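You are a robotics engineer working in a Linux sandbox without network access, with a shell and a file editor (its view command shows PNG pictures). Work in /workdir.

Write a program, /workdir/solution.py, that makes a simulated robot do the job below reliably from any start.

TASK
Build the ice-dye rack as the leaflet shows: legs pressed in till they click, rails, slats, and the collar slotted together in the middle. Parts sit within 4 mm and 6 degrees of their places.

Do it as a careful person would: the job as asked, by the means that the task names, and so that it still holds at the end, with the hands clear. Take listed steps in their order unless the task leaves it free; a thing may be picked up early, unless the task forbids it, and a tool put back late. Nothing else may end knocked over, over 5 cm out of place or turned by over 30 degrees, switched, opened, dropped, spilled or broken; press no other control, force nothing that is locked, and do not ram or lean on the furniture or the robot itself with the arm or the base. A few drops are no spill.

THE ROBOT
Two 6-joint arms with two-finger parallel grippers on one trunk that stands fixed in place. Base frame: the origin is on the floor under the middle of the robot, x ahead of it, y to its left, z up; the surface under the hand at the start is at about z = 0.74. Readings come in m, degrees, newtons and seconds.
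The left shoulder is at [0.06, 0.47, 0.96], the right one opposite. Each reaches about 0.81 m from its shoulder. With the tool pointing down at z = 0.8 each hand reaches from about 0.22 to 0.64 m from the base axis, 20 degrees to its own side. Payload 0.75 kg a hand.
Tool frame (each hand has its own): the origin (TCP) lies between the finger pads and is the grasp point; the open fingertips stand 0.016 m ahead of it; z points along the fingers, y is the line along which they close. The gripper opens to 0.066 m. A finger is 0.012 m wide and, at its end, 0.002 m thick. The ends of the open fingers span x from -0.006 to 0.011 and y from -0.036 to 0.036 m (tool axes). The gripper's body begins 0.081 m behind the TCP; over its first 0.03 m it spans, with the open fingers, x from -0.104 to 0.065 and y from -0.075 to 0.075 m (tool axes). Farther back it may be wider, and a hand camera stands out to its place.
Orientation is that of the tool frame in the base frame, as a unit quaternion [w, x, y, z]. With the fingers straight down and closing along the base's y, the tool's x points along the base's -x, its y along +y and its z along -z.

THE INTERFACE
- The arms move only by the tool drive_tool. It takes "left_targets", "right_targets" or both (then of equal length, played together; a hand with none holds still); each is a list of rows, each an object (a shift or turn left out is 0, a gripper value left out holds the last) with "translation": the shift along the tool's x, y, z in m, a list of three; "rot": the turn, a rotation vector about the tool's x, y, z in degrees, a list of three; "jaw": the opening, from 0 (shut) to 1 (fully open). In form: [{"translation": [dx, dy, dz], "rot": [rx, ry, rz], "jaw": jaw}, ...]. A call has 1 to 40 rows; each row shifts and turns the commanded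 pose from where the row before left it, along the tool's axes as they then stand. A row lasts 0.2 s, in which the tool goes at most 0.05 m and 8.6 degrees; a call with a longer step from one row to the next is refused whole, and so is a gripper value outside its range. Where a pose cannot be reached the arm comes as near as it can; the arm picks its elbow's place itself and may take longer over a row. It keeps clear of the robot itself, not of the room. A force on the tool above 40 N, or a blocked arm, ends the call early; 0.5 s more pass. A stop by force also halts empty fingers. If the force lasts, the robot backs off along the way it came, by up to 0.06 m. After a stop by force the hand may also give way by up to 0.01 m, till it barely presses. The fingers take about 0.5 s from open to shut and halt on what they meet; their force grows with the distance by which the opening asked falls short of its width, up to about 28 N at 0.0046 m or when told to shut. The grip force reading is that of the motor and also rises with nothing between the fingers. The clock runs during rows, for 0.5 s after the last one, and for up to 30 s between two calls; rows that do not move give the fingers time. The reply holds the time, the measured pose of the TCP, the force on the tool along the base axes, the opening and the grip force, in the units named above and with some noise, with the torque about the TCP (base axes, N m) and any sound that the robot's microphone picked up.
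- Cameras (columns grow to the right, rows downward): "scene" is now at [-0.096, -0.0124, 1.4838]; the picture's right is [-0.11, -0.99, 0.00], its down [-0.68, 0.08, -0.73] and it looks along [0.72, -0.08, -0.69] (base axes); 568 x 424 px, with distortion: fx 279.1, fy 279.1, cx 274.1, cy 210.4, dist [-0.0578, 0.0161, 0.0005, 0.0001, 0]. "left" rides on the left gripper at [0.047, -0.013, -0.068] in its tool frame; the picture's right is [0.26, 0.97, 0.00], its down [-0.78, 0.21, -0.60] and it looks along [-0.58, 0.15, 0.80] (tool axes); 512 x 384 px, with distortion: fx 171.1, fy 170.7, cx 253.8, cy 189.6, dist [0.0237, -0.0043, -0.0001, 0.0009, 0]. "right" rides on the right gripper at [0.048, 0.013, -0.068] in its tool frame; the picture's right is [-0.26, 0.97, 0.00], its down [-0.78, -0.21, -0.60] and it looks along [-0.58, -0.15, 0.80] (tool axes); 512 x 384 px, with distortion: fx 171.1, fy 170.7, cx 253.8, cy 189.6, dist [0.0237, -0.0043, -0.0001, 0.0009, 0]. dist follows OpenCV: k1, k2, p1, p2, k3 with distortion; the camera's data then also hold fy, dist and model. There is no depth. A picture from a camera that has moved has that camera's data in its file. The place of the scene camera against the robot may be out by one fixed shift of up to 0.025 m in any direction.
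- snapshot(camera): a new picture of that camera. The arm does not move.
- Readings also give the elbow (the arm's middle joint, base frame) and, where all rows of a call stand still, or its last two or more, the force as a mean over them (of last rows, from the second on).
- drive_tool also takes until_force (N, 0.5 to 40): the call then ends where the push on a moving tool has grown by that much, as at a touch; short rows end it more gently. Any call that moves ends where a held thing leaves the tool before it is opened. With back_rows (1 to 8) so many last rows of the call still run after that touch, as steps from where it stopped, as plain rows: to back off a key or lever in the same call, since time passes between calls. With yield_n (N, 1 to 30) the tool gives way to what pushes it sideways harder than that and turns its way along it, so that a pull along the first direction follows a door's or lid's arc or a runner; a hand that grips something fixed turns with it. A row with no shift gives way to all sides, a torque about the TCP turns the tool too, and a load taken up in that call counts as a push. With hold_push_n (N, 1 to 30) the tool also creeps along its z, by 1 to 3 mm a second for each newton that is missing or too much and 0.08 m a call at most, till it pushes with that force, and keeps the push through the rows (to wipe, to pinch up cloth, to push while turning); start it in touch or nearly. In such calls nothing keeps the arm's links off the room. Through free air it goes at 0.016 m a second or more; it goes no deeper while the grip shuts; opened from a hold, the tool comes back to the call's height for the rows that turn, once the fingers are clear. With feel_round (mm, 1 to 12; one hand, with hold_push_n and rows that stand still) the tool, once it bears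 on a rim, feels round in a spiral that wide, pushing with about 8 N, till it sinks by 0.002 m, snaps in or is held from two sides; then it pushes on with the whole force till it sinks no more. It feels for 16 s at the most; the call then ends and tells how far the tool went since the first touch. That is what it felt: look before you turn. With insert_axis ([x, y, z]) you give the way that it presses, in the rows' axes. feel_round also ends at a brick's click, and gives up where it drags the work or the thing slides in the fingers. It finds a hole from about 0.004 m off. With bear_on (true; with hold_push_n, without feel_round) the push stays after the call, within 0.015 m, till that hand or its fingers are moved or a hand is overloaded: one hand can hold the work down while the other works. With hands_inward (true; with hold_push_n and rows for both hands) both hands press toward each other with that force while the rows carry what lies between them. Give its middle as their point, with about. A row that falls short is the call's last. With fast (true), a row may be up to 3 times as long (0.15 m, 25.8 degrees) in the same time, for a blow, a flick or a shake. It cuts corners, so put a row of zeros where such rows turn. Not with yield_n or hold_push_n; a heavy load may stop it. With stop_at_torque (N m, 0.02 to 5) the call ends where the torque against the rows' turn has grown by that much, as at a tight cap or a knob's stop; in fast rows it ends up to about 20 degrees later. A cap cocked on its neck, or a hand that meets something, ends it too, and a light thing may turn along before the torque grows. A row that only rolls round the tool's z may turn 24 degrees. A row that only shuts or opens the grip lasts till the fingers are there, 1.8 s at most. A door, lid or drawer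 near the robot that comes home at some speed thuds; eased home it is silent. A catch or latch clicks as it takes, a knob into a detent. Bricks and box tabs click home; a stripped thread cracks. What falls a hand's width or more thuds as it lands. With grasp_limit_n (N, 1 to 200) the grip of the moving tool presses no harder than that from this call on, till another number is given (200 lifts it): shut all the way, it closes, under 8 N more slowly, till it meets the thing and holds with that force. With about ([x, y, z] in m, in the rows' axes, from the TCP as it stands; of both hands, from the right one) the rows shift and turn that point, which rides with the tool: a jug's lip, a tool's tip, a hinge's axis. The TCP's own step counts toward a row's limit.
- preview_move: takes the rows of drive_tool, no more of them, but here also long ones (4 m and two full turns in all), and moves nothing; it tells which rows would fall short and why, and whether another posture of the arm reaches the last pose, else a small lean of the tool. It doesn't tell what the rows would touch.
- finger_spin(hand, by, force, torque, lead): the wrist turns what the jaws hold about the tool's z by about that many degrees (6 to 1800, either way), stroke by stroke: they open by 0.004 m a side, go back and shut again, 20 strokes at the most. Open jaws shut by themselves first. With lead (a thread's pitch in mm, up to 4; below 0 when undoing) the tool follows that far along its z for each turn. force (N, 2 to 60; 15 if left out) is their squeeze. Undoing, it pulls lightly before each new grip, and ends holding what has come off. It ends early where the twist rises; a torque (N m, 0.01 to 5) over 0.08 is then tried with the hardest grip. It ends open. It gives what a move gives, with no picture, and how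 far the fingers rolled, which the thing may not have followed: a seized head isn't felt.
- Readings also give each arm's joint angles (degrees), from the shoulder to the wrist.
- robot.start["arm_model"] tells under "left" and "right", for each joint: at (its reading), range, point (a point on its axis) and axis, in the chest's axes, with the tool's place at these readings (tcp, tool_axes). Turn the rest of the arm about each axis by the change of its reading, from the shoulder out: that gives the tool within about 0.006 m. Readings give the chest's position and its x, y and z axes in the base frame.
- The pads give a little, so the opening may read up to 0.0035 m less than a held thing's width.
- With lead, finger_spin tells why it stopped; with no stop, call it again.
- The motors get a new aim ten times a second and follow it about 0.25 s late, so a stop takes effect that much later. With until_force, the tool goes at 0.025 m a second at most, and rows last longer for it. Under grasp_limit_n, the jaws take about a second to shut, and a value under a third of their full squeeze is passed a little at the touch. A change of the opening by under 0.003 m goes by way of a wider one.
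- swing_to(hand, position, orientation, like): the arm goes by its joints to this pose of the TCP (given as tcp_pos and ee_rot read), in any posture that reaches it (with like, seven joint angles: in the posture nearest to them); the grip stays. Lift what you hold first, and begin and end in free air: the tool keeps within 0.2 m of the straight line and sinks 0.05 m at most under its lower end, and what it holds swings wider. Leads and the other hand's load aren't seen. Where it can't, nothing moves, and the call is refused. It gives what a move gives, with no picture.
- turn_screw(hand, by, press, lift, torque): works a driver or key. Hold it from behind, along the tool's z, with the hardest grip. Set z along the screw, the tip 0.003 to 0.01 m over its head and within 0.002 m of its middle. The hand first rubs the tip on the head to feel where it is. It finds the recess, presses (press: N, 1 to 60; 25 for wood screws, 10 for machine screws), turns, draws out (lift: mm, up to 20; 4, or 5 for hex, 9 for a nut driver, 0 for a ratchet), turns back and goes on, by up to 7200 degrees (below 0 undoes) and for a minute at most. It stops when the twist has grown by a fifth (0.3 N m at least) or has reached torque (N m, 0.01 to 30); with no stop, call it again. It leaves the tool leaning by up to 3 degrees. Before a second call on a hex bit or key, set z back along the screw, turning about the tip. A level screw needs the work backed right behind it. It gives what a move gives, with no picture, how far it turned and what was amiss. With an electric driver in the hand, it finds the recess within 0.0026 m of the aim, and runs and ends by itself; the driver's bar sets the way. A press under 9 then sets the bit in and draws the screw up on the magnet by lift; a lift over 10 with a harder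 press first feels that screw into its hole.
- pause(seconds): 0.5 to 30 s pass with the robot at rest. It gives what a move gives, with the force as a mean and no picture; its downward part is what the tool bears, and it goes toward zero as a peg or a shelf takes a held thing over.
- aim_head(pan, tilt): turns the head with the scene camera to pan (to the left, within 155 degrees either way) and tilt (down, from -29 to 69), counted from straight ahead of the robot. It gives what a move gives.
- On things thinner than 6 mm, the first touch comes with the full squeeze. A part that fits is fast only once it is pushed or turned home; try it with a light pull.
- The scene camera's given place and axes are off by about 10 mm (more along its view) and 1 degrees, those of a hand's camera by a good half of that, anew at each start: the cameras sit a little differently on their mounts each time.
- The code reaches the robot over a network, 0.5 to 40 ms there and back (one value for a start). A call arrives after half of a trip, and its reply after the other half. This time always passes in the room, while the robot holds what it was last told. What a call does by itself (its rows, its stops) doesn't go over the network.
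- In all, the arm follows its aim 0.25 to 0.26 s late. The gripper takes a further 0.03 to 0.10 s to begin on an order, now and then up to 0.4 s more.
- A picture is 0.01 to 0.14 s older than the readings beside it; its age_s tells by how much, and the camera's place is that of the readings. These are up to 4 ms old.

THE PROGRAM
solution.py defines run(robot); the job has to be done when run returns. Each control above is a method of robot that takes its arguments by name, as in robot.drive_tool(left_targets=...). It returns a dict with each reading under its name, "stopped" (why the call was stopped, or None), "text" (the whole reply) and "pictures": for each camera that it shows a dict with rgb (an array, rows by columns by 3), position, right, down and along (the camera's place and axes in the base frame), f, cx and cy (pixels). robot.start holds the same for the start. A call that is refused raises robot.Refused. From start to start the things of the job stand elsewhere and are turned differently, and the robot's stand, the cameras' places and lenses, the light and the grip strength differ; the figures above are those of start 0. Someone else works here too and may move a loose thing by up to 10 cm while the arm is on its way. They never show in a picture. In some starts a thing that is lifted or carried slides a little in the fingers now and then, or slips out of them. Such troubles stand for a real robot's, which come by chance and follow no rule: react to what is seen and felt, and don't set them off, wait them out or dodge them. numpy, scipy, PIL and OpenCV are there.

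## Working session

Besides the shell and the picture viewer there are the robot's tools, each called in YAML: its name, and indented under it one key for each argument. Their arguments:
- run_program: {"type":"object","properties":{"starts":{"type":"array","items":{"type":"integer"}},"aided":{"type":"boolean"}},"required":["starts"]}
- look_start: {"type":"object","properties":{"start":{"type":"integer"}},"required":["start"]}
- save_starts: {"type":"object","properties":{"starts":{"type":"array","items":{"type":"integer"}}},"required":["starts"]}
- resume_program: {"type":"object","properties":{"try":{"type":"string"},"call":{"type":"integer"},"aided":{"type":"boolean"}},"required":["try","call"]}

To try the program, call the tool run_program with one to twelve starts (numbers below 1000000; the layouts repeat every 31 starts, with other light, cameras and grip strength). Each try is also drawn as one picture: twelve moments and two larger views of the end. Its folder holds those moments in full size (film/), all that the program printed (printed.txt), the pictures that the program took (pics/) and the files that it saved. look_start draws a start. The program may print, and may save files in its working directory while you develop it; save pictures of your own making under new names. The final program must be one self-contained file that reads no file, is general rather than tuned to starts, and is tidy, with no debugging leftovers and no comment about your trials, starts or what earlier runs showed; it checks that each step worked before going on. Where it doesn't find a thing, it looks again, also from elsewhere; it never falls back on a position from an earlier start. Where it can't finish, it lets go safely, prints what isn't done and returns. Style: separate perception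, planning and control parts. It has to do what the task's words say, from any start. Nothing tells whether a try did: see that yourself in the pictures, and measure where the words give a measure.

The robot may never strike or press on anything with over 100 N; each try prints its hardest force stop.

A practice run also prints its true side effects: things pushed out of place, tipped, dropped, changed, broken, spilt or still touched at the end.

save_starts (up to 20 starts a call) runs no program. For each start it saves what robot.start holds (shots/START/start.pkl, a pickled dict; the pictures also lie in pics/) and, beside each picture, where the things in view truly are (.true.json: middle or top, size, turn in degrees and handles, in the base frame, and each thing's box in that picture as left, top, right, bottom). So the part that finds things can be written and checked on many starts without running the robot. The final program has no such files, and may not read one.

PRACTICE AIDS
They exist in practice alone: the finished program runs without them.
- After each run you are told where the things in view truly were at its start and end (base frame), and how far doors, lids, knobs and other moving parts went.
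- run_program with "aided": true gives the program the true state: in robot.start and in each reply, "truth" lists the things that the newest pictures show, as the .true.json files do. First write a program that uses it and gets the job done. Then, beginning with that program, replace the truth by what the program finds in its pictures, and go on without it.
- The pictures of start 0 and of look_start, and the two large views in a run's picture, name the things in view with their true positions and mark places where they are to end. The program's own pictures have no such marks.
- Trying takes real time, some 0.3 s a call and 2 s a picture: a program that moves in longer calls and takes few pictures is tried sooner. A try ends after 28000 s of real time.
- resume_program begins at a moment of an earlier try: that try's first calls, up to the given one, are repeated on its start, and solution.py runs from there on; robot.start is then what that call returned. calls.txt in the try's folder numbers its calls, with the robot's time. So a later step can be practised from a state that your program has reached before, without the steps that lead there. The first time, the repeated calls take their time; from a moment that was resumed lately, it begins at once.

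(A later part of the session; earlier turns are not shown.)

```bash
cd /workdir && cat src/j_job.py
```

```text
# ======================================================================================
# The job
# ======================================================================================
class Builder:
    """Does one move at a time, each chosen from what is known to be done so far."""
    SURVEY = [(0.34, 0.30, 0.96, 0, 0), (0.50, 0.31, 0.94, 0, 15), (0.44, 0.08, 0.94, 20, 15)]
    TABLE_POINTS = [(0.32, 0.0), (0.33, -0.3), (0.5, -0.5), (0.68, -0.32), (0.5, -0.25), (0.66, 0.0), (0.48, 0.0),
                    (0.33, 0.3), (0.5, 0.25), (0.68, 0.3), (0.5, 0.45)]
    TOLERANCE = {'rail': (2.4, 1.6), 'slat': (2.0, 1.2), 'long wall': (1.8, 2.0), 'short wall': (2.6, 2.5)}  # mm, degrees
    MOVES, SEARCHES, STOPS = 150, 3, 8

    def __init__(self, robot):
        self.robot, self.belief = robot, Belief(robot.start)
        self.eyes, self.planner, self.motion = Eyes(robot, self.belief), Planner(self.belief), Motion(robot, self.belief)
        self.skills = Skills(self.belief, self.eyes, self.planner, self.motion)
        self.seats = leaflet_seats(self.belief.pan)
        self.rng = np.random.default_rng(0)
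        self.surveyed = self.reviewed = self.pan_goal = None
        self.pan_moves = 0
        self.redone, self.losses, self.rethinks = (collections.Counter() for _ in range(3))

    def build(self):
        """A stop, or a calculation that has no answer, ends the move at hand; only many in a row end the job."""
        stops = 0
        for _ in range(self.MOVES):
            try:
                if stops == self.STOPS or not self.next_move():
                    return
                stops = 0
            except (Stopped, ValueError):
                self.reviewed, stops = None, stops + 1
                with contextlib.suppress(Stopped):
                    self.skills.recover()

    def next_move(self):
        """Does the next thing that is due. Returns False when nothing is left that can be done."""
        belief, seats = self.belief, self.open_seats()
        step = seats[0].step if seats else None
        doubtful = [part for part in belief.parts if part.seat and not self.in_place(part, part.seat, 2.0)]
        if not self.surveyed:
            self.survey()
        elif belief.held():
            self.put_down(belief.held())
        elif self.motion.pops:
            self.unclick(self.motion.pops.pop())
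        elif doubtful:
            self.confirm(doubtful[0], doubtful[0].seat, 2.0)
        elif belief.board.lost or belief.pan.lost or belief.strayed():
            return self.search()
        elif self.reviewed != (step,) and step != self.seats[0].step:
            self.review(step)
        elif seats:
            return (self.arrange_pan() or self.clear_rack(seats[0]) or self.free_shut_in(seats) or any(map(self.space_walls, seats))
                    or self.fill([seat for seat in seats if seat.step == step]) or self.rethink())
        else:
            return False
        return True

    def open_seats(self):
        taken = [part.seat for part in self.belief.parts]
        return [seat for seat in self.seats if seat not in taken]

    # ---- finding the parts ---------------------------------------------------------
    def survey(self):
        """A look from the head, then closer ones from both hands, which also show how each arm is off."""
        motion, eyes = self.motion, self.eyes
        self.robot.aim_head(pan=0, tilt=50)
        for hand in HANDS:
            motion.anchor(hand)
        self.skills.draw_in()
        self.skills.park(*HANDS)
        eyes.sweep('scene', COUNTS)
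        for place in self.SURVEY:
            for group in [HANDS] if place[1] > 0.2 else [HANDS[:1], HANDS[1:]]:
                goals = {hand: tool_pose(hand, *(place if hand in group else Skills.PARKED)) for hand in HANDS}
                motion.follow({hand: [motion.joints(hand, T)] for hand, T in goals.items()}, FULL_OPENING, rest=2)
                for hand, data in [(hand, eyes.shoot(hand)) for hand in group]:
                    eyes.study(hand, data, self.belief.parts, list(COUNTS)[1:])
        self.surveyed = True
        self.search()

    def search(self):
        """Looks for missing parts where they were last seen, from the head, round the rack, and then all over the table."""
        belief = self.belief
        lost = belief.strayed()
        self.losses.update(lost)
        elusive = [part for part in lost if self.losses[part] % 2 == 0 and part is not belief.pan]
        skip = self.rng.integers(3) if belief.vain_searches or elusive else 0
        near = [self.views_of(belief.pose(part)[:2, 3], skip) for part in lost]
        rack = [self.views_of(belief.pose(belief.pan)[:2, 3], skip)] if any(part.seat for part in belief.parts) else []
        table = [self.views_of(place, skip) for place in self.TABLE_POINTS]
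        for part in elusive:
            belief.mislay(part)
        for views in near * 2 + [None] + near + rack * 2 + table:
            if not belief.missing():
                break
            if views is None:
                self.skills.park(*HANDS)
                self.eyes.sweep('scene', belief.missing())
            elif view := next(views, None):
                self.skills.visit(*view)
                self.eyes.sweep(view[0], belief.missing())
        for part in belief.parts[2:]:
            if part.lost and not part.seat:
                belief.forget(part)
        belief.vain_searches = belief.vain_searches + 1 if belief.missing() else 0
        return not (belief.pan.lost or belief.board.lost) or belief.vain_searches < self.SEARCHES

    def views_of(self, place, skip):
        """Views of a place on the table, or on the rack if that stands there. So many of the easiest are left till last."""
        built = [self.belief.pose(part)[:3, 3] for part in self.belief.parts if part.seat]
        z = max([point[2] for point in built if norm(point[:2] - place) < 0.14], default=BOARD_TOP)
        views = list(itertools.islice(self.planner.viewpoints(np.r_[place, z], 0.24), 4))
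        yield from views[skip:] + views[:skip]

    def rethink(self):
        """With no move at hand, looks at everything afresh and allows for moving the pan again."""
        self.rethinks[len(self.open_seats())] += 1
        if self.rethinks[len(self.open_seats())] > self.SEARCHES:
            return False
        for part in self.belief.loose(self.open_seats()[0].kind):
            self.belief.loosen(part, self.belief.wander(part))
            self.inspect(part)
        self.pan_moves, self.reviewed = 0, None
        return self.search()

    # ---- checking ------------------------------------------------------------------
    def in_place(self, part, seat, grace=0.0):
        """Whether a part is believed to sit in its seat.

        The marks are well inside what is allowed; they come nearer to it for a seat that has been done over.
        """
        if self.belief.is_fast(part):
            return True
        shift, turn = self.planner.off_seat(part, seat)
        marks = np.minimum(np.add(self.TOLERANCE[part.kind], (grace, grace / 2)), 3.1) + 0.25 * self.redone[seat]
        return not part.lost and shift < min(3.6, marks[0]) * MM and turn < min(5, marks[1]) * DEG

    def unclick(self, point):
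        """A pop was heard with a hand at point: the nearest leg no longer counts as pressed in."""
        legs = [leg for leg in self.belief.of_kind('leg') if leg.seat]
        for leg in sorted(legs, key=lambda leg: norm(self.belief.pose(leg)[:3, 3] - point))[:1]:
            leg.seat = None
            self.belief.attach(leg, None)
            self.belief.loosen(leg, self.belief.wander(leg))
            self.inspect(leg)

    def inspect(self, part, sides=1):
        """Looks at a part till it has shown well from so many sides, trying two more at the most."""
        point = self.belief.pose(part)[:3, 3]
        views = (view for reach in (0.2, 0.25) for view in self.planner.viewpoints(point, reach))
        for hand, T in itertools.islice(views, sides + 2):
            self.skills.visit(hand, T)
            match = self.eyes.sweep(hand).matches.get(part)
            sides -= bool(match and match.clear and match.seen > 0.35)
            if not sides:
                return

    def confirm(self, part, seat, grace):
        """Takes a fresh look at a part that seems to be off its seat, and acts if it is."""
        belief = self.belief
        if part.lost:
            belief.shift(part, belief.pose(seat.base) @ seat.nearest(part.local))
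        belief.loosen(part, belief.wander(part))
        belief.pin(part, seat.base, seat.nearest(part.local), seat.grip() / (100 if belief.can_vanish(part) else 1))
        self.inspect(part, 2)
        if self.planner.off_seat(part, seat)[1] < self.TOLERANCE[part.kind][1] * DEG:
            belief.pin(part, seat.base, seat.nearest(part.local), seat.grip())
        if not self.in_place(part, seat, grace):
            self.reseat(part, seat)

    def reseat(self, part, seat):
        """Eases a part into its seat if it is near enough; otherwise it counts as loose from now on."""
        belief, planner = self.belief, self.planner
        print(f'A {part.kind} does not seem to sit well; doing it over.')
        self.redone[seat] += 1
        easy = planner.can_ease(part, seat) and self.redone[seat] % 4
        plan = planner.direct(part, planner.spots(part), Seat(part.kind, belief.pose(part))) if easy else NO_PLAN
        if not plan.pick:
            part.seat = None
            belief.attach(part, None)
        elif way := self.skills.ease_in(part, plan.pick, seat):
            self.accept(part, seat, self.skills.release(part, way, seat))

    def review(self, step):
        """Looks the rack over from two sides before the next step is begun."""
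        belief = self.belief
        built = [part for part in belief.parts if part.seat]
        for part in built:
            if not belief.is_fast(part):
                belief.loosen(part, 0.01 * belief.wander(part))
        top = max(belief.pose(part)[2, 3] for part in built)
        for hand, T in itertools.islice(self.planner.viewpoints(np.r_[belief.pose(belief.pan)[:2, 3], top], 0.21), 2):
            self.skills.visit(hand, T)
            self.eyes.sweep(hand)
        self.reviewed = (step,)

    # ---- building ------------------------------------------------------------------
    def arrange_pan(self):
        """Brings the pan within easy reach, first clearing its way. Returns whether that took a move."""
        belief, planner, pan = self.belief, self.planner, self.belief.pan
        if self.pan_moves == 0:
            self.pan_goal = planner.pan_place(self.open_seats())
        self.pan_moves += 1
        if self.pan_goal is not None and self.pan_moves < 12 and differs(belief.pose(pan), self.pan_goal, 14, 180):
            lane = np.vstack([apply(T, pan.shape.corners) for T in (belief.pose(pan), self.pan_goal)])
            for part in planner.in_the_way(self.pan_goal):
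                if self.move(planner.aside(part, planner.spots(part), belief.pose(part)[:2, 3], [lane])):
                    return True
            plan = planner.direct(pan, planner.spots(pan), Seat('pan', self.pan_goal))
            if plan.pick:
                self.skills.drag_pan(plan)
                self.inspect(pan)
                return True
        self.pan_goal = None
        return False

    def clear_rack(self, seat):
        """Sets aside the topmost thing on the rack that isn't due yet. Returns whether there was one."""
        belief, planner = self.belief, self.planner
        early = [part for part in belief.things() if part.seat and part.seat.step > seat.step]
        early += [part for part in belief.loose() if part.kind != seat.kind and planner.over_pan(part)]
        early.sort(key=lambda part: (-belief.pose(part)[2, 3] - 0.01 * (part.kind == 'short wall')))
        return any(self.move(planner.aside(part, planner.spots(part), belief.pose(part)[:2, 3])) for part in early)

    def free_shut_in(self, seats):
        """Fetches a part that the growing rack would shut in. Returns whether there was one."""
        belief, planner = self.belief, self.planner
        for part in planner.shut_in(seats):
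            if self.move(planner.aside(part, planner.spots(part), (0.38, math.copysign(0.33, belief.pose(part)[1, 3])))):
                return True
        return False

    def space_walls(self, seat):
        """Rights a long wall if the two stand too wide or narrow for this seat. Returns whether that took a move."""
        excess = {wall: abs(slot[0]) / MM - 46 for wall, slot in self.planner.slots(seat).items()}
        if len(excess) < 2 or abs(sum(excess.values())) < 2.4 + 0.5 * sum(self.redone[wall.seat] for wall in excess):
            return False
        wall = max(excess, key=lambda wall: abs(excess[wall]))
        self.reseat(wall, wall.seat)
        return True

    def fill(self, seats):
        """Fills one of the seats: with a part that lies on the rack if there is one, else the farthest seat first."""
        belief, planner = self.belief, self.planner
        loose = belief.loose(seats[0].kind)
        for parts, order in (([part for part in loose if planner.over_pan(part)], 1), (loose, -1)):
            if parts:
                middle = np.mean([belief.pose(part)[:3, 3] for part in parts], 0)
                for seat in sorted(seats, key=lambda seat: order * norm(planner.goal(seat)[:3, 3] - middle)):
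                    if self.move(planner.choose(parts, seat)):
                        return True
        return any(self.move(planner.make_room(part)) for part in loose)

    def move(self, plan):
        """Carries a plan out as far as it goes; next time, other grasps are preferred. Returns False if there is no plan."""
        if plan.pick:
            self.planner.mishaps[plan.part, plan.pick.grasp] += 0.3
            if self.skills.pick_up(plan.part, plan.pick):
                self.deliver(plan.part, plan.seat)
            if plan.part.lost:
                self.planner.mishaps[plan.part, plan.pick.grasp] += 0.7
                self.reviewed = None
        return bool(plan.pick)

    def deliver(self, part, seat):
        """Takes the held part to a seat, by way of the other hand if need be, and lets go of it there."""
        skills, misses = self.skills, 0
        for _ in range(7):
            plan = self.planner.transfer(part, skills.holding(part), seat) if skills.still_held(part) else NO_PLAN
            if not plan.pick or misses == (2 if part.kind == 'slat' else 4) or self.belief.pan.lost and seat.base:
                return
            if plan.taker:
                skills.hand_over(part, plan)
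                continue
            offset = self.rng.normal(size=6) * (MM, MM, 0, 0, 0, 0.4 * DEG) * (misses > 1)
            if skills.lower(part, plan.place, seat, offset):
                view = skills.release(part, plan.place, seat)
                return self.accept(part, seat, view) if seat.base else None
            misses += 1
            self.belief.loosen(self.belief.pan, 0.03 * self.belief.wander(self.belief.pan))
            self.belief.loosen(part, 0.2 * self.belief.wander(part))

    def accept(self, part, seat, view):
        """Has a part that was just let go of confirmed, unless it is plainly seen to sit well."""
        match = view.matches.get(part)
        if part.kind != 'leg' and not (match and match.good and self.in_place(part, seat)):
            self.confirm(part, seat, 0.4)
        if not self.open_seats():
            self.reviewed = None

    def put_down(self, part):
        """Sets a held part down on a free place."""
        plan = self.planner.aside(part, self.skills.holding(part), self.belief.pose(part)[:2, 3])
        if plan.pick:
            self.deliver(part, plan.seat)
        if self.belief.held():
            self.skills.let_go(part)

    def finish(self):
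        """Lets go, takes the hands clear, and says what isn't done."""
        with contextlib.suppress(Stopped):
            if self.belief.held():
                self.put_down(self.belief.held())
            self.skills.park(*HANDS)
        undone = collections.Counter(seat.kind for seat in self.open_seats())
        print('Not done: ' + ', '.join(f'{count} x {kind}' for kind, count in undone.items()) if undone else 'The rack is built.')


def run(robot):
    builder = Builder(robot)
    try:
        builder.build()
    except Exception as error:
        print(f'Cannot go on: {error!r}')
    builder.finish()
```

View /workdir/runs/043_start1091/film.png

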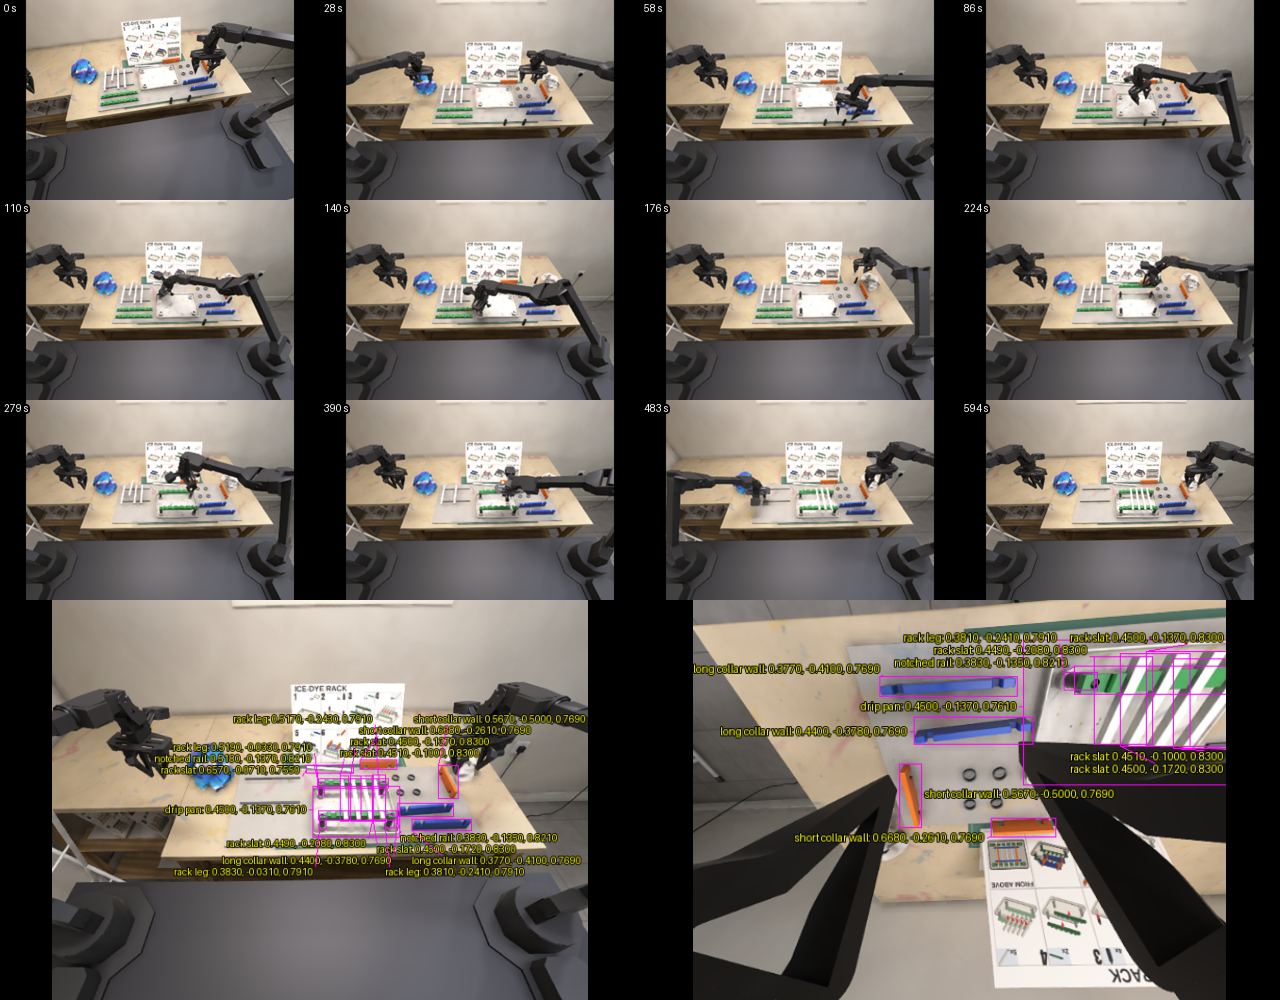

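```bash
cd /workdir && cat src/g_plan.py
```

```text
# ======================================================================================
# Planning, part 1: where the parts belong, and the ways to hold them
# ======================================================================================
class Seat:
    """A place T for a part, in the frame of base: the pan, or None for the room.

    The part is free above the height entry and guided below the height guided; step counts as on the leaflet.
    """
    PLAY = {'leg': (0.25, 0.25, 0.3, 0.4, 0.4, 90), 'rail': (0.5, 0.5, 0.3, 1.0, 0.2, 0.3), 'slat': (90, 0.4, 0.3, 1.0, 0.3, 0.3),
            'long wall': (90, 90, 0.4, 1.0, 0.3, 90), 'short wall': (90, 90, 0.5, 1.5, 0.5, 90)}

    def __init__(self, kind, T, base=None, step=0, entry=0.0, guided=0.0):
        self.kind, self.T, self.base, self.step, self.entry, self.guided = kind, T, base, step, entry, guided

    def grip(self):
        """How closely the seat fixes its part, as an information matrix in the frame of base."""
        play = np.array(self.PLAY[self.kind])
        return np.linalg.inv(spread(play[:3], play[3:], self.T[:3, :3]))

    def nearest(self, T):
        """Of the seated poses that look alike, the one that is turned most like T."""
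        return min(self.T @ symmetries(self.kind), key=lambda seated: norm(difference(seated, T)[3:]))


def leaflet_seats(pan):
    steps = [('leg', itertools.product((-105, 105), (-68, 68)), 29.5, 0, 13.4, 9),
             ('rail', [(0, -68), (0, 68)], 60.7, 0, 12.3, 7),
             ('slat', [(36 * k, 0) for k in range(-2, 3)], 69.7, 90, 8, 7),
             ('long wall', [(0, -46), (0, 46)], 95.7, 0, 0, 0),
             ('short wall', [(-66, 0), (66, 0)], 95.7, 90, 40, 14)]
    return [Seat(kind, flat_pose(x * MM, y * MM, z * MM, yaw * DEG), pan, step, entry * MM, guided * MM)
            for step, (kind, places, z, yaw, entry, guided) in enumerate(steps, 2) for x, y in places]


@functools.lru_cache(maxsize=None)
def symmetries(kind):
    """The turns that leave a part looking the same."""
    return np.array([flat_pose(0, 0, 0, a * DEG) for a in range(0, 360, 15 if kind == 'leg' else 180)])


class Grasp:
    """The tool's pose T in a part's frame, the direction it comes from, and the width between the fingers in mm.

    Fingers that close from a start askew to T turn the part square to themselves. Each of the slacks
    is an opening beyond the width, with its price.
    """

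    def __init__(self, T, approach, width, cost=0.0, slacks=((22, 0.0), (11, 0.3)), start=None):
        self.T, self.approach, self.width, self.cost, self.slacks = T, approach, width, cost, slacks
        self.start = T if start is None else start
        self.heading = self.start[:3, :3] @ T[:3, :3].T @ approach

    def askew(self, angle):
        """The same grasp, begun with the tool rolled about the part's length."""
        pivot = apply(self.T, (0.002, 0, 0.008))
        start = pose(pivot, rot(EX * angle)) @ pose(-pivot) @ self.T
        return Grasp(self.T, self.approach, self.width, self.cost + 0.8 + 2 * abs(angle), self.slacks, start)


def grasp_family(approach, closing, width, depth, sites, cost=0.0, **options):
    """Grasps through each site at several leans, with the fingertips' lowest corner depth mm beyond the site."""
    upright = np.array([cross(closing, approach), closing, approach]).T
    for site, lean in itertools.product(sites, np.arange(-45, 46, 15) * DEG):
        R = upright @ rot(EY * lean)
        advance = (depth - 8 * abs(math.sin(lean))) / math.cos(lean)
        origin = np.array(site) + R @ (-2, 0, advance - 16)
        off_centre = norm(np.array(site) - approach * (site @ approach)) / 70
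        yield Grasp(pose(origin * MM, R), approach, width, cost + 0.6 * (lean / (45 * DEG)) ** 2 + 0.7 * off_centre ** 2, **options)


def grasp_sites(kind):
    """The arguments of grasp_family for each side that a kind of part may rest on."""
    def along(places, z=0.0):
        return [np.array([x, 0, z]) for x in sorted({sign * x for x in places for sign in (1, -1)})]

    return {
        'leg': [(-EZ, EY, 18, 13, [EZ * 8]), (EX, EY, 18, 6.5, [EZ * z for z in (-24, -12, 0, 12)])],
        'slat': [(-EZ, EY, 12, 4, along((0, 20, 40, 52)))],
        'rail': [(-EZ, EY, 18, 4, along((0, 18, 36, 54, 72), -4)), (EZ, EY, 18, 6, along((18, 54))),
                 (EY, EZ, 22, 6, along((18, 54)))],
        'long wall': [(-EZ, EY, 10, 10, along((0, 20, 40), 8)), (EZ, EY, 10, 10, along((0, 45), -8)),
                      (EY, EZ, 40, 3, along((0, 22, 44)))],
        'short wall': [(-EZ, EY, 10, 8, along((0, 15, 30, 58), 10)), (EZ, EY, 10, 10, along((0, 25), -8)),
                       (EY, EZ, 40, 3, along((0, 24)))],
        'pan': [(-EZ, EY, 2.4, 6, [np.array([x, 98.6, 4]) for x in (-60, -30, 0, 30, 60)]),
                (-EZ, EX, 2.4, 6, [np.array([133.5, y, 4]) for y in (-30, 0, 30)])]}[kind]


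@functools.lru_cache(maxsize=None)
def grasps_for(kind):
    """Every grasp that can set a kind of part down."""
    return [grasp for family in grasp_sites(kind) for grasp in grasp_family(*family)]


@functools.lru_cache(maxsize=None)
def picks_for(kind):
    """Adds the grasps for parts that lie awkwardly: with the hand turned round, askew, or by a wall's end tooth."""
    grasps = list(grasps_for(kind))
    grasps += [grasp for approach, closing, *rest in grasp_sites(kind) if not approach[2]
               for grasp in grasp_family(approach, -closing, *rest, cost=0.3)]
    if kind not in ('leg', 'pan'):
        grasps += [grasp.askew(angle * DEG) for grasp in grasps_for(kind) for angle in (-30, -15, 15, 30)
                   if grasp.approach[2] and grasp.T[:3, 2] @ grasp.approach > 0.8]
    if kind in ('long wall', 'short wall'):
        width, middle, up = (18.35, 80.8, 1) if kind == 'long wall' else (16.35, 59.8, -1)
        sites = [np.array([x, 0, z * up]) for x in (-middle, middle) for z in (10, 14, 17, 21)]
        teeth = [grasp for closing in (EX, -EX) for grasp in grasp_family(EY, closing, width, 3.5, sites, 1.0, slacks=((7, 0.0),))]
        grasps += [grasp for grasp in teeth if distance(make_fingers(width + 7), grasp.T, SHAPES[kind], np.eye(4)) > MM]
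    return grasps


# ======================================================================================
# Planning, part 2: reach, clearance, and the choice of hands and grasps
# ======================================================================================
HOVER = 45 * MM
SHORTFALL = collections.defaultdict(lambda: 4.5 * MM, slat=7.5 * MM, rail=7 * MM)  # how much too shallow a grasp may be
HANDOVER_COST, RELAY_COST, DRAG_COST = 2.0, 2.0, 1.5


class Way:
    """One way for a hand to hold a part at a pose: the grasp, the symmetry it is turned by, the room around it."""

    def __init__(self, hand, grasp, symmetry, cost, opening=0.0):
        self.hand, self.grasp, self.symmetry, self.cost, self.opening = hand, grasp, symmetry, cost, opening

    def tool(self, T):
        return T @ self.symmetry @ self.grasp.T

    def backed_off(self, T, gap):
        """The open hand, gap short of the grasp."""
        return T @ self.symmetry @ self.grasp.start @ pose(-gap * self.grasp.approach @ self.grasp.T[:3, :3])


class Spot:
    """All ways for one hand to hold a part that rests at T. Clearance is worked out only when asked for.

    To pick the part the hand comes straight down; to place it, it also has to reach lift higher.
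    """

    def __init__(self, planner, hand, part, T, grasps, lift=None):
        self.planner, self.hand, self.part, self.T, self.grasps = planner, hand, part, T, grasps
        self.turns = symmetries(part.kind)
        frames = T @ self.turns
        held = frames[None] @ np.array([g.T for g in grasps])[:, None]
        self.tools = tools = frames[None] @ np.array([g.start for g in grasps])[:, None] if lift is None else held
        raised = tools + pose(EZ * (lift or 0.01)) - np.eye(4)
        headings = np.array([(g.approach, g.heading) for g in grasps]) @ frames[:, 2, :3].T
        down = headings.min(1) < -0.74 if lift is None else tools[..., 2, 2] < -0.58
        level = np.minimum(np.abs(held[..., 2, 1]), np.abs(tools[..., 2, 1])) < (0.14 if part.kind == 'leg' else 0.5)
        self.costs = np.where(down & level, np.maximum(planner.strain(hand, tools), planner.strain(hand, raised)), np.inf)
        self.bounds, self.known = self.costs.min(1), {}

    def best(self, index):
        """The cheapest clear way with that grasp, or None."""
        if index not in self.known:
            best, grasp = None, self.grasps[index]
            for turn in np.argsort(self.costs[index]):
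                cost = self.costs[index, turn]
                if not cost < (best.cost if best else np.inf):
                    break
                for extra, price in grasp.slacks:
                    room = self.planner.room(self.tools[index, turn], min(66, grasp.width + extra), self.part)
                    total = cost + price + 1.5 * ramp(room, 8 * MM, 1.5 * MM)
                    if room > 1.5 * MM and total < (best.cost if best else np.inf):
                        best = Way(self.hand, grasp, self.turns[turn], total, min(66, grasp.width + extra))
                    if room > 8 * MM:
                        break
            self.known[index] = best
        return self.known[index]


class Held:
    """Stands in for a Spot once the part is in the hand: there is just the one grasp."""

    def __init__(self, hand, grasp):
        self.hand, self.grasps, self.bounds = hand, [grasp], np.zeros(1)

    def best(self, index):
        return Way(self.hand, self.grasps[index], np.eye(4), 0.0)


class Plan:
    """Pick by one way and place by another; with a handover, the part meets the taker at the pose meeting."""

    def __init__(self, cost, part=None, seat=None, pick=None, place=None, taker=None, meeting=None):
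        self.cost, self.part, self.seat = cost, part, seat
        self.pick, self.place, self.taker, self.meeting = pick, place, taker, meeting


NO_PLAN = Plan(np.inf)


def cheapest(plans):
    return min(plans, key=lambda plan: plan.cost, default=NO_PLAN)


class Planner:
    SPINE = np.array([[0.002, 0, 0.008, 1], [0, 0, -0.03, 1], [0, 0, -0.105, 1], [0, 0, -0.2, 1]])
    GIRTH = np.array([0.008, 0.026, 0.07, 0.045])

    def __init__(self, belief, gone=(), filled=()):
        """It can suppose that some parts are gone, and that some seats are filled."""
        self.belief, self.gone, self.filled = belief, gone, filled
        self.mishaps = collections.Counter()

    def strain(self, hand, tools):
        """How awkward tool poses are for an arm; infinite where it can't take them."""
        arm = self.belief.arms[hand]
        q = arm.rough_reading(tools, self.belief.error(hand))
        outward = np.sin(q[..., 1] + arm.UPPER_LEAN) * np.sin(q[..., 0]) * arm.links[0] * np.sign(arm.shoulder[1])
        cost = (ramp(q[..., 2], 62 * DEG, 31 * DEG) ** 2 + ramp(q[..., 4], 35 * DEG, 18 * DEG)
                + 0.3 * (q[..., 3] / math.pi) ** 2 + 0.3 * (q[..., 5] / math.pi) ** 4
                + (hand == 'left') * 3 * ramp(outward, -0.02, 0.02))
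        leeway, gap = np.minimum(q - arm.limits[:, 0], arm.limits[:, 1] - q).min(-1), arm.body_gap(q)
        possible = (q[..., 2] > 31 * DEG) & (q[..., 4] > 18 * DEG) & (leeway > 1.5 * DEG) & (gap > 4 * MM)
        return np.where(possible, cost + 1.5 * ramp(leeway, 7 * DEG, 1.5 * DEG) + 1.5 * ramp(gap, 25 * MM, 4 * MM), np.inf)

    def gap_to_things(self, shape, T, without, beyond, give=6 * MM):
        """The gap between a shape and everything on the table. The table and the board count as lower by give."""
        belief = self.belief
        lowest = float((shape.wire @ T[2, :3]).min() + T[2, 3])
        gap = min(beyond, lowest - TABLE + give)
        bodies = [(part.shape, belief.pose(part), 0) for part in belief.things() if part not in (*without, *self.gone)]
        bodies += [(SHAPES[seat.kind], self.goal(seat), 0) for seat in self.filled]
        if not belief.board.lost:
            board = belief.pose(belief.board)
            bodies += [(belief.board.shape, shifted(board, -EZ * give), 0), (FITTINGS, board, 3 * MM), (LEAFLET, board, -10 * MM)]
        for other, placed, grace in bodies:
            if lowest - (other.corners @ placed[2, :3]).max() - placed[2, 3] < beyond:
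                gap = min(gap, distance(shape, T, other, placed, beyond - min(grace, 0)) + grace)
        return gap

    def room(self, tool, opening, part):
        return self.gap_to_things(make_gripper(round(opening)), tool, [part], 9 * MM, SHORTFALL[part.kind] + 2 * MM)

    def goal(self, seat):
        """Where a part has to go. A short wall goes where the long walls' slots really are."""
        T, slots = self.belief.pose(seat.base) @ seat.T, self.slots(seat)
        if len(slots) == 2:
            a, b = sorted(slots.values(), key=lambda slot: slot[0])
            return T @ flat_pose(*(a + b)[:2] / 2, 0, math.atan2(b[1] - a[1], b[0] - a[0]))
        return T

    def slots(self, seat):
        """For a short wall's seat: where in its frame each long wall has its slot."""
        walls = [wall for wall in self.belief.of_kind('long wall') if wall.seat and seat.base and seat.kind == 'short wall']
        return {wall: min((apply(inv(seat.T) @ wall.local, EX * x) for x in (-0.066, 0.066)), key=norm) for wall in walls}

    def off_seat(self, part, seat):
        """The distance and the angle between a part and its seat."""
        own = inv(self.belief.pose(seat.base) @ seat.T) @ self.belief.pose(part)
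        if part.kind == 'leg':
            return norm(own[:3, 3]), angle_between(own[:3, 2], EZ)
        sides = [pose(R=rot(EX * k * math.pi / 2)) for k in range(4 if part.kind == 'slat' else 1)]
        return norm(own[:3, 3]), min(norm(rotvec((own @ side @ turn)[:3, :3])) for side in sides for turn in symmetries(part.kind))

    def can_ease(self, part, seat):
        """Whether a part is so near its seat that it can be slid there without being lifted out."""
        x, y, z = apply(inv(self.belief.pose(seat.base) @ seat.T), self.belief.pose(part)[:3, 3]) / MM
        along, across, above = {'slat': (20, 1.8, 3.5), 'long wall': (12, 8, 4), 'short wall': (10, 10, 17)}.get(part.kind, (0, 0, 0))
        return not part.lost and abs(x) < along and abs(y) < across and abs(z) < above and self.off_seat(part, seat)[1] < 9 * DEG

    def near_edge(self, x):
        """The price of having a part close to the table's front edge."""
        return ramp(x - self.belief.pose(self.belief.board)[0, 3], -0.11, -0.2)

    def over_pan(self, part):
        centre = apply(inv(self.belief.pose(self.belief.pan)), self.belief.pose(part)[:3, 3])
        return (np.abs(centre[:2]) < self.belief.pan.shape.half[:2]).all()

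    def spots(self, part, T=None):
        return [Spot(self, hand, part, self.belief.pose(part) if T is None else T, picks_for(part.kind)) for hand in HANDS]

    def choose(self, parts, seat):
        """The cheapest plan that brings one of the parts to the seat, or nearer to it."""
< truncated lines 278-305 >
...), way.backed_off(belief.pose(part), 0)
        return cheapest(self.aside(other, self.spots(other), belief.pose(other)[:2, 3], [apply(T, hand.wire)])
                        for other in others if distance(hand, T, other.shape, belief.pose(other)) < 5 * MM)

    def shut_in(self, seats):
        """The loose parts that no hand could take any more once the seats before theirs are filled."""
        loose = self.belief.loose()
        steps = {seat.kind: seat.step for seat in seats}
        return [part for part in loose if part.kind in steps and not
                Planner(self.belief, loose, [seat for seat in seats if seat.step < steps[part.kind]]).easiest_pick(part)]

    def direct(self, part, sources, seat):
        """The cheapest plan in which one hand takes the part from one of the sources to the seat."""
        best = NO_PLAN
        for source in sources:
            target = Spot(self, source.hand, part, self.goal(seat), source.grasps, seat.entry + 0.008)
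            prices = np.array([g.cost + self.mishaps[part, g] for g in source.grasps])
            bounds = source.bounds + target.bounds + prices
            for index in np.argsort(bounds):
                if not bounds[index] < best.cost:
                    break
                place = target.best(index)
                pick = place and source.best(index)
                if pick and pick.cost + place.cost + prices[index] < best.cost:
                    best = Plan(pick.cost + place.cost + prices[index], part, seat, pick, place)
        return best

    def transfer(self, part, sources, seat):
        """As direct, or by way of the other hand."""
        best = self.direct(part, sources, seat)
        for source in sources:
            if best.cost > HANDOVER_COST:
                target = Spot(self, OTHER[source.hand], part, self.goal(seat), grasps_for(part.kind), seat.entry + 0.008)
                best = self._by_handover(part, source, target, seat, best)
        return best

    def relay(self, part, sources, seat, method=None):
        """A plan that stands the part where a new grasp takes it on to the seat; its cost is that of both moves."""
        places = self.free_places(part, np.eye(3), (0.38, self.goal(seat)[1, 3] / 2))
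        return self._by_way_of(places, part, sources, seat, method or self.direct, self.direct)

    def detour(self, part, sources, seat):
        """As relay, but the part changes hands on the way there, or is laid down on any side and changes hands later."""
        near = 0.40, math.copysign(0.28, self.belief.pose(part)[1, 3])
        laid = [self._by_way_of(self.free_places(part, R, near), part, sources, seat, self.direct, self.transfer) for R in RESTING[part.kind]]
        return cheapest(laid + [self.relay(part, sources, seat, self.transfer)])

    def _by_way_of(self, places, part, sources, seat, there, onward):
        best, least = NO_PLAN, RELAY_COST + HANDOVER_COST * (self.transfer in (there, onward))
        for price, place in itertools.islice(places, 14):
            if least + 2 * price > best.cost - 1.5 * (least > RELAY_COST):
                break
            first = there(part, sources, place)
            if RELAY_COST + price + first.cost < best.cost:
                first.cost += RELAY_COST + price + onward(part, self.spots(part, place.T), seat).cost
                best = cheapest([best, first])
        return best

    def aside(self, part, sources, near, keep_out=()):
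        """A plan that sets the part down on the board close to near, upright if that can be."""
        keep_out = [apply(self.belief.pose(self.belief.pan), self.belief.pan.shape.corners), *keep_out]
        for R in RESTING[part.kind]:
            best = NO_PLAN
            for price, place in itertools.islice(self.free_places(part, R, near, keep_out), 25):
                if price > best.cost:
                    break
                plan = self.direct(part, sources, place)
                if price + plan.cost < best.cost:
                    best = Plan(price + plan.cost, part, place, plan.pick, plan.place)
            if best.pick:
                return best
        return NO_PLAN

    def free_places(self, part, R, near, keep_out=()):
        """Prices and seats, cheapest first, at which the part, turned by R, rests on the board or in the pan."""
        belief, cell, origin = self.belief, 0.004, np.array([0.1, -0.8])
        board, pan = belief.pose(belief.board), belief.pose(belief.pan)

        def cover(outlines):
            mask = np.zeros((400, 200), np.uint8)
            for points in outlines:
                cv2.fillConvexPoly(mask, cv2.convexHull(np.round((points[:, :2] - origin) / cell).astype(np.int32)), 1)
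            return mask

        def depth(mask, points):
            return sample(cv2.distanceTransform(mask, cv2.DIST_L2, 3), (points - origin) / cell) * cell

        outlines = [apply(board, hull) for hull in FITTINGS.hulls + LEAFLET.hulls] + [apply(pan, hull) for hull in belief.pan.shape.hulls[:-1]]
        outlines += [apply(belief.pose(p), p.shape.corners) for p in belief.things() if p not in (part, belief.pan)]
        length, width, height = np.abs(R) @ part.shape.half
        x, y, yaw = (a.ravel() for a in np.meshgrid(np.arange(0.25, 0.72, 0.012), np.arange(-0.56, 0.5, 0.012),
                                                    np.arange(0, 180, 15 if length > width else 180) * DEG))
        centres = np.c_[x, y]
        spines = centres[:, None] + np.c_[np.cos(yaw), np.sin(yaw)][:, None] * np.linspace(-1, 1, 9)[:, None] * (length - width)
        clear = depth(1 - cover(outlines + list(keep_out)), spines).min(1) - width
        borne = depth(cover([apply(board, belief.board.shape.corners)]), spines[:, 1:-1]).min(1) > width + 0.006
        prices = 1.5 * ramp(clear, 0.035, 0.012) + 2 * np.linalg.norm(centres - near, axis=1) + self.near_edge(x)
        prices[~borne | (clear < 0.012)] = np.inf
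        while np.isfinite(prices.min()):
            i = prices.argmin()
            in_pan = (np.abs(apply(inv(pan), (x[i], y[i], pan[2, 3]))) < belief.pan.shape.half).all()
            floor = pan[2, 3] + PAN_FLOOR if in_pan else pan[2, 3] - belief.pan.shape.half[2]
            yield prices[i], Seat(part.kind, flat_pose(x[i], y[i], floor + height, yaw[i]) @ pose(R=R))
            prices[(np.linalg.norm(centres - centres[i], axis=1) < 0.04) & (np.abs(wrap(2 * (yaw - yaw[i]))) < 70 * DEG)] = np.inf

    def in_the_way(self, T):
        """The loose parts that the pan would sweep up on its way to T."""
        belief = self.belief
        stations = [blend(belief.pose(belief.pan), T, share) for share in (0.25, 0.5, 0.75, 1)]
        return [part for part in belief.loose()
                if min(distance(part.shape, belief.pose(part), belief.pan.shape, at) for at in stations) < 8 * MM]

    def pan_place(self, seats):
        """Where on the board the pan should stand so that the arms reach its open seats with ease."""
        belief, pan = self.belief, self.belief.pan
        now, board = belief.pose(pan), belief.pose(belief.board)
        supply = {kind: 'left' if sum(belief.pose(p)[1, 3] for p in belief.loose(kind)) > 0 else 'right' for kind in COUNTS}

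        def effort(T, seat):
            part, grasps = belief.of_kind(seat.kind)[0], grasps_for(seat.kind)[:7 if seat.kind == 'leg' else None]
            prices = np.array([grasp.cost for grasp in grasps])
            return min(8, *((Spot(self, hand, part, T @ seat.T, grasps, seat.entry + 0.008).bounds + prices).min()
                            + 1.2 * (hand != supply[seat.kind]) for hand in HANDS))

        best = sum(effort(now, seat) for seat in seats), now
        for shift in itertools.product(np.arange(-0.18, 0.1, 0.02), np.arange(-0.12, 0.13, 0.015), [0]):
            T = shifted(now, shift)
            on_board = (np.abs(apply(inv(board) @ T, pan.shape.corners)[:, :2]) < belief.board.shape.half[:2] + 0.008).all()
            if on_board and T[0, 3] < 0.52 and all(distance(pan.shape, blend(now, T, share), FITTINGS, board) > least
                                                  for share, least in ((1, 6 * MM), (0.5, 0))):
                cost = DRAG_COST + 8 * norm(shift) + len(self.in_the_way(T)) * 0.7 + sum(effort(T, seat) for seat in seats)
                best = min(best, (cost, T), key=lambda item: item[0])
        return best[1]

    def _by_handover(self, part, source, target, seat, best):
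        givers, takers = np.flatnonzero(np.isfinite(source.bounds)), np.flatnonzero(np.isfinite(target.bounds))
        if not len(givers) or not len(takers):
            return best
        turns = symmetries(part.kind)
        a = (np.array([source.grasps[i].T for i in givers]) @ self.SPINE.T)[:, :3]
        b = (turns[None] @ np.array([target.grasps[i].T for i in takers])[:, None] @ self.SPINE.T)[..., :3, :]
        apart = np.linalg.norm(a[:, None, None, :, :, None] - b[None, :, :, :, None, :], axis=3)
        apart = (apart - self.GIRTH[:, None] - self.GIRTH).min((-1, -2))
        prices = [np.array([spot.bounds[i] + spot.grasps[i].cost + self.mishaps[part, spot.grasps[i]] for i in rows])
                  for spot, rows in ((source, givers), (target, takers))]
        bounds = HANDOVER_COST + prices[0][:, None, None] + prices[1][None, :, None] + 1.5 * ramp(apart, 0.04, 0.0)
        bounds[apart < -0.006] = np.inf
        checks = 0
        for flat in np.argsort(bounds, axis=None):
            i, j, k = np.unravel_index(flat, bounds.shape)
            if not bounds[i, j, k] < best.cost or checks > 250:
                break
            pick = source.best(givers[i])
            place = pick and target.best(takers[j])
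            if not place:
                continue
            cost = bounds[i, j, k] + pick.cost - source.bounds[givers[i]] + place.cost - target.bounds[takers[j]]
            taker = Way(target.hand, place.grasp, turns[k], 0.0, place.grasp.width + 20)
            if cost < best.cost:
                checks += 1
                price, meeting = self._meeting(part, pick, taker)
                if cost + price < best.cost:
                    best = Plan(cost + price, part, seat, pick, place, taker, meeting)
        return best

    def _meeting(self, part, giver, taker):
        """The price and the pose of the best place in the air at which both hands can hold the part."""
        held, coming = giver.grasp.T, taker.tool(np.eye(4))
        side = unit(held[:3, 2] - coming[:3, 2]) * (-1 if giver.hand == 'left' else 1)
        common = held[:3, 2] + coming[:3, 2]
        common = unit(common if norm(common) > 0.05 else cross(side, held[:3, 1] + 0.01))
        if norm(cross(side, common)) < 0.9:
            return np.inf, None
        frame = np.array([cross(side, -common), side, -common])
        poses = np.array([pose((x, 0, 0.97), rot(EY * -pitch * DEG) @ frame) for x in (0.34, 0.4, 0.46) for pitch in (0, 25, 50, 75)])
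        backed = taker.backed_off(np.eye(4), HOVER)
        costs = self.strain(giver.hand, poses @ held) + np.maximum(*(self.strain(taker.hand, poses @ T) for T in (coming, backed)))
        costs += self.near_edge(poses[:, 0, 3])
        if not np.isfinite(costs.min()):
            return np.inf, None
        shapes = make_gripper(round(giver.grasp.width + 20)), make_gripper(round(taker.opening))
        leaving = shifted(held, -HOVER / 2 * giver.grasp.approach)
        gap = min(distance(shapes[0], A, shapes[1], B, 0.03)
                  for A, B in ((held, coming), (held, blend(coming, backed, 0.5)), (leaving, coming)))
        return (np.inf if gap < 7 * MM else costs.min() + 1.5 * ramp(gap, 0.025, 0.007)), poses[costs.argmin()]

    def viewpoints(self, point, reach):
        """Hands and tool poses whose camera looks at a point from reach away: the easiest, then unlike ones."""
        options = []
        for hand, turn, pitch in itertools.product(HANDS, (0, -60, 60), (-15, 0, 15, 30)):
            arm = self.belief.arms[hand]
            heading = math.atan2(*(point - arm.shoulder)[1::-1]) + turn * DEG
            R = rot(EZ * heading) @ rot(EY * -pitch * DEG) @ TOOL_DOWN
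            camera = pose(R=R) @ arm.mount
            T = pose(point - camera[:3, 2] * reach - camera[:3, 3], R)
            options.append([float(self.strain(hand, T)) + (pitch + 15) / 40 + abs(turn) / 300, hand, T, heading])
        while True:
            best = min(options, key=lambda option: option[0])
            if not np.isfinite(best[0]):
                return
            if self.gap_to_things(make_gripper(66), best[2], [], 0.03) > 0.025:
                yield best[1], best[2]
                for option in options:
                    option[0] += 1.5 * ramp(abs(wrap(option[3] - best[3])), 70 * DEG, 0)
            best[0] = np.inf

    def way_in(self):
        """If the left arm stands beyond the airer's post: joint readings that draw it back under the bar, and in."""
        belief, arm, q = self.belief, self.belief.arms['left'], self.belief.q['left']
        post = math.atan2(*(apply(belief.pose(belief.board), AIRER_POST) - arm.shoulder)[1::-1])
        clear, on_edge = max(q[0], post + 23 * DEG), np.array([0, 12, -90]) * DEG
        wrists = [rot(EZ * waist) @ (reach, 0, 0.235) for waist, reach in
                  ((clear, 0.42), (clear, 0.3), (clear, 0.18), (clear, 0.07), (-10 * DEG, 0.07), (-10 * DEG, 0.15))]
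        joints = [q] + [arm.inverse(pose(arm.shoulder + wrist + EZ * arm.links[2])) for wrist in wrists]
        return [np.r_[each[:3], on_edge] for each in joints if q[0] > post]

    def route(self, hand, q_goal):
        """Joint readings that lead a hand and its load to q_goal, raised on the way as far as needed."""
        belief = self.belief
        arm, q_now, error = belief.arms[hand], belief.q[hand], belief.error(hand)
        bodies = [(make_gripper(2 * round(belief.gap[hand] / MM / 2)), np.eye(4))]
        bodies += [(part.shape, part.local) for part in belief.parts if part.parent == hand and not part.lost]
        other = make_gripper(66), belief.pose(OTHER[hand])
        count = int(np.clip(np.abs(q_goal - q_now).max() / (6 * DEG), 3, 16))
        best = np.inf, None
        for lift in np.array([0, 3, 6, 10, 14, 19, 25]) * DEG:
            corners = [arm.raised(q_now, lift), arm.raised(q_goal, lift)]
            cost = lift / DEG * 0.01
            for q in np.linspace(*corners, count + 1)[1:-1]:
                tool = arm.true_pose(q, error)[0]
                gap = min(min(self.gap_to_things(shape, tool @ T, [], 0.03), distance(shape, tool @ T, *other, 0.03))
                          for shape, T in bodies)
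                cost += ramp(gap, 0.028, -0.01) ** 2 * 5
                if cost > best[0]:
                    break
            best = min(best, (cost, corners * int(lift > 0) + [q_goal]), key=lambda item: item[0])
            if best[0] < lift / DEG * 0.01 + 0.03:
                break
        return best[1]
```

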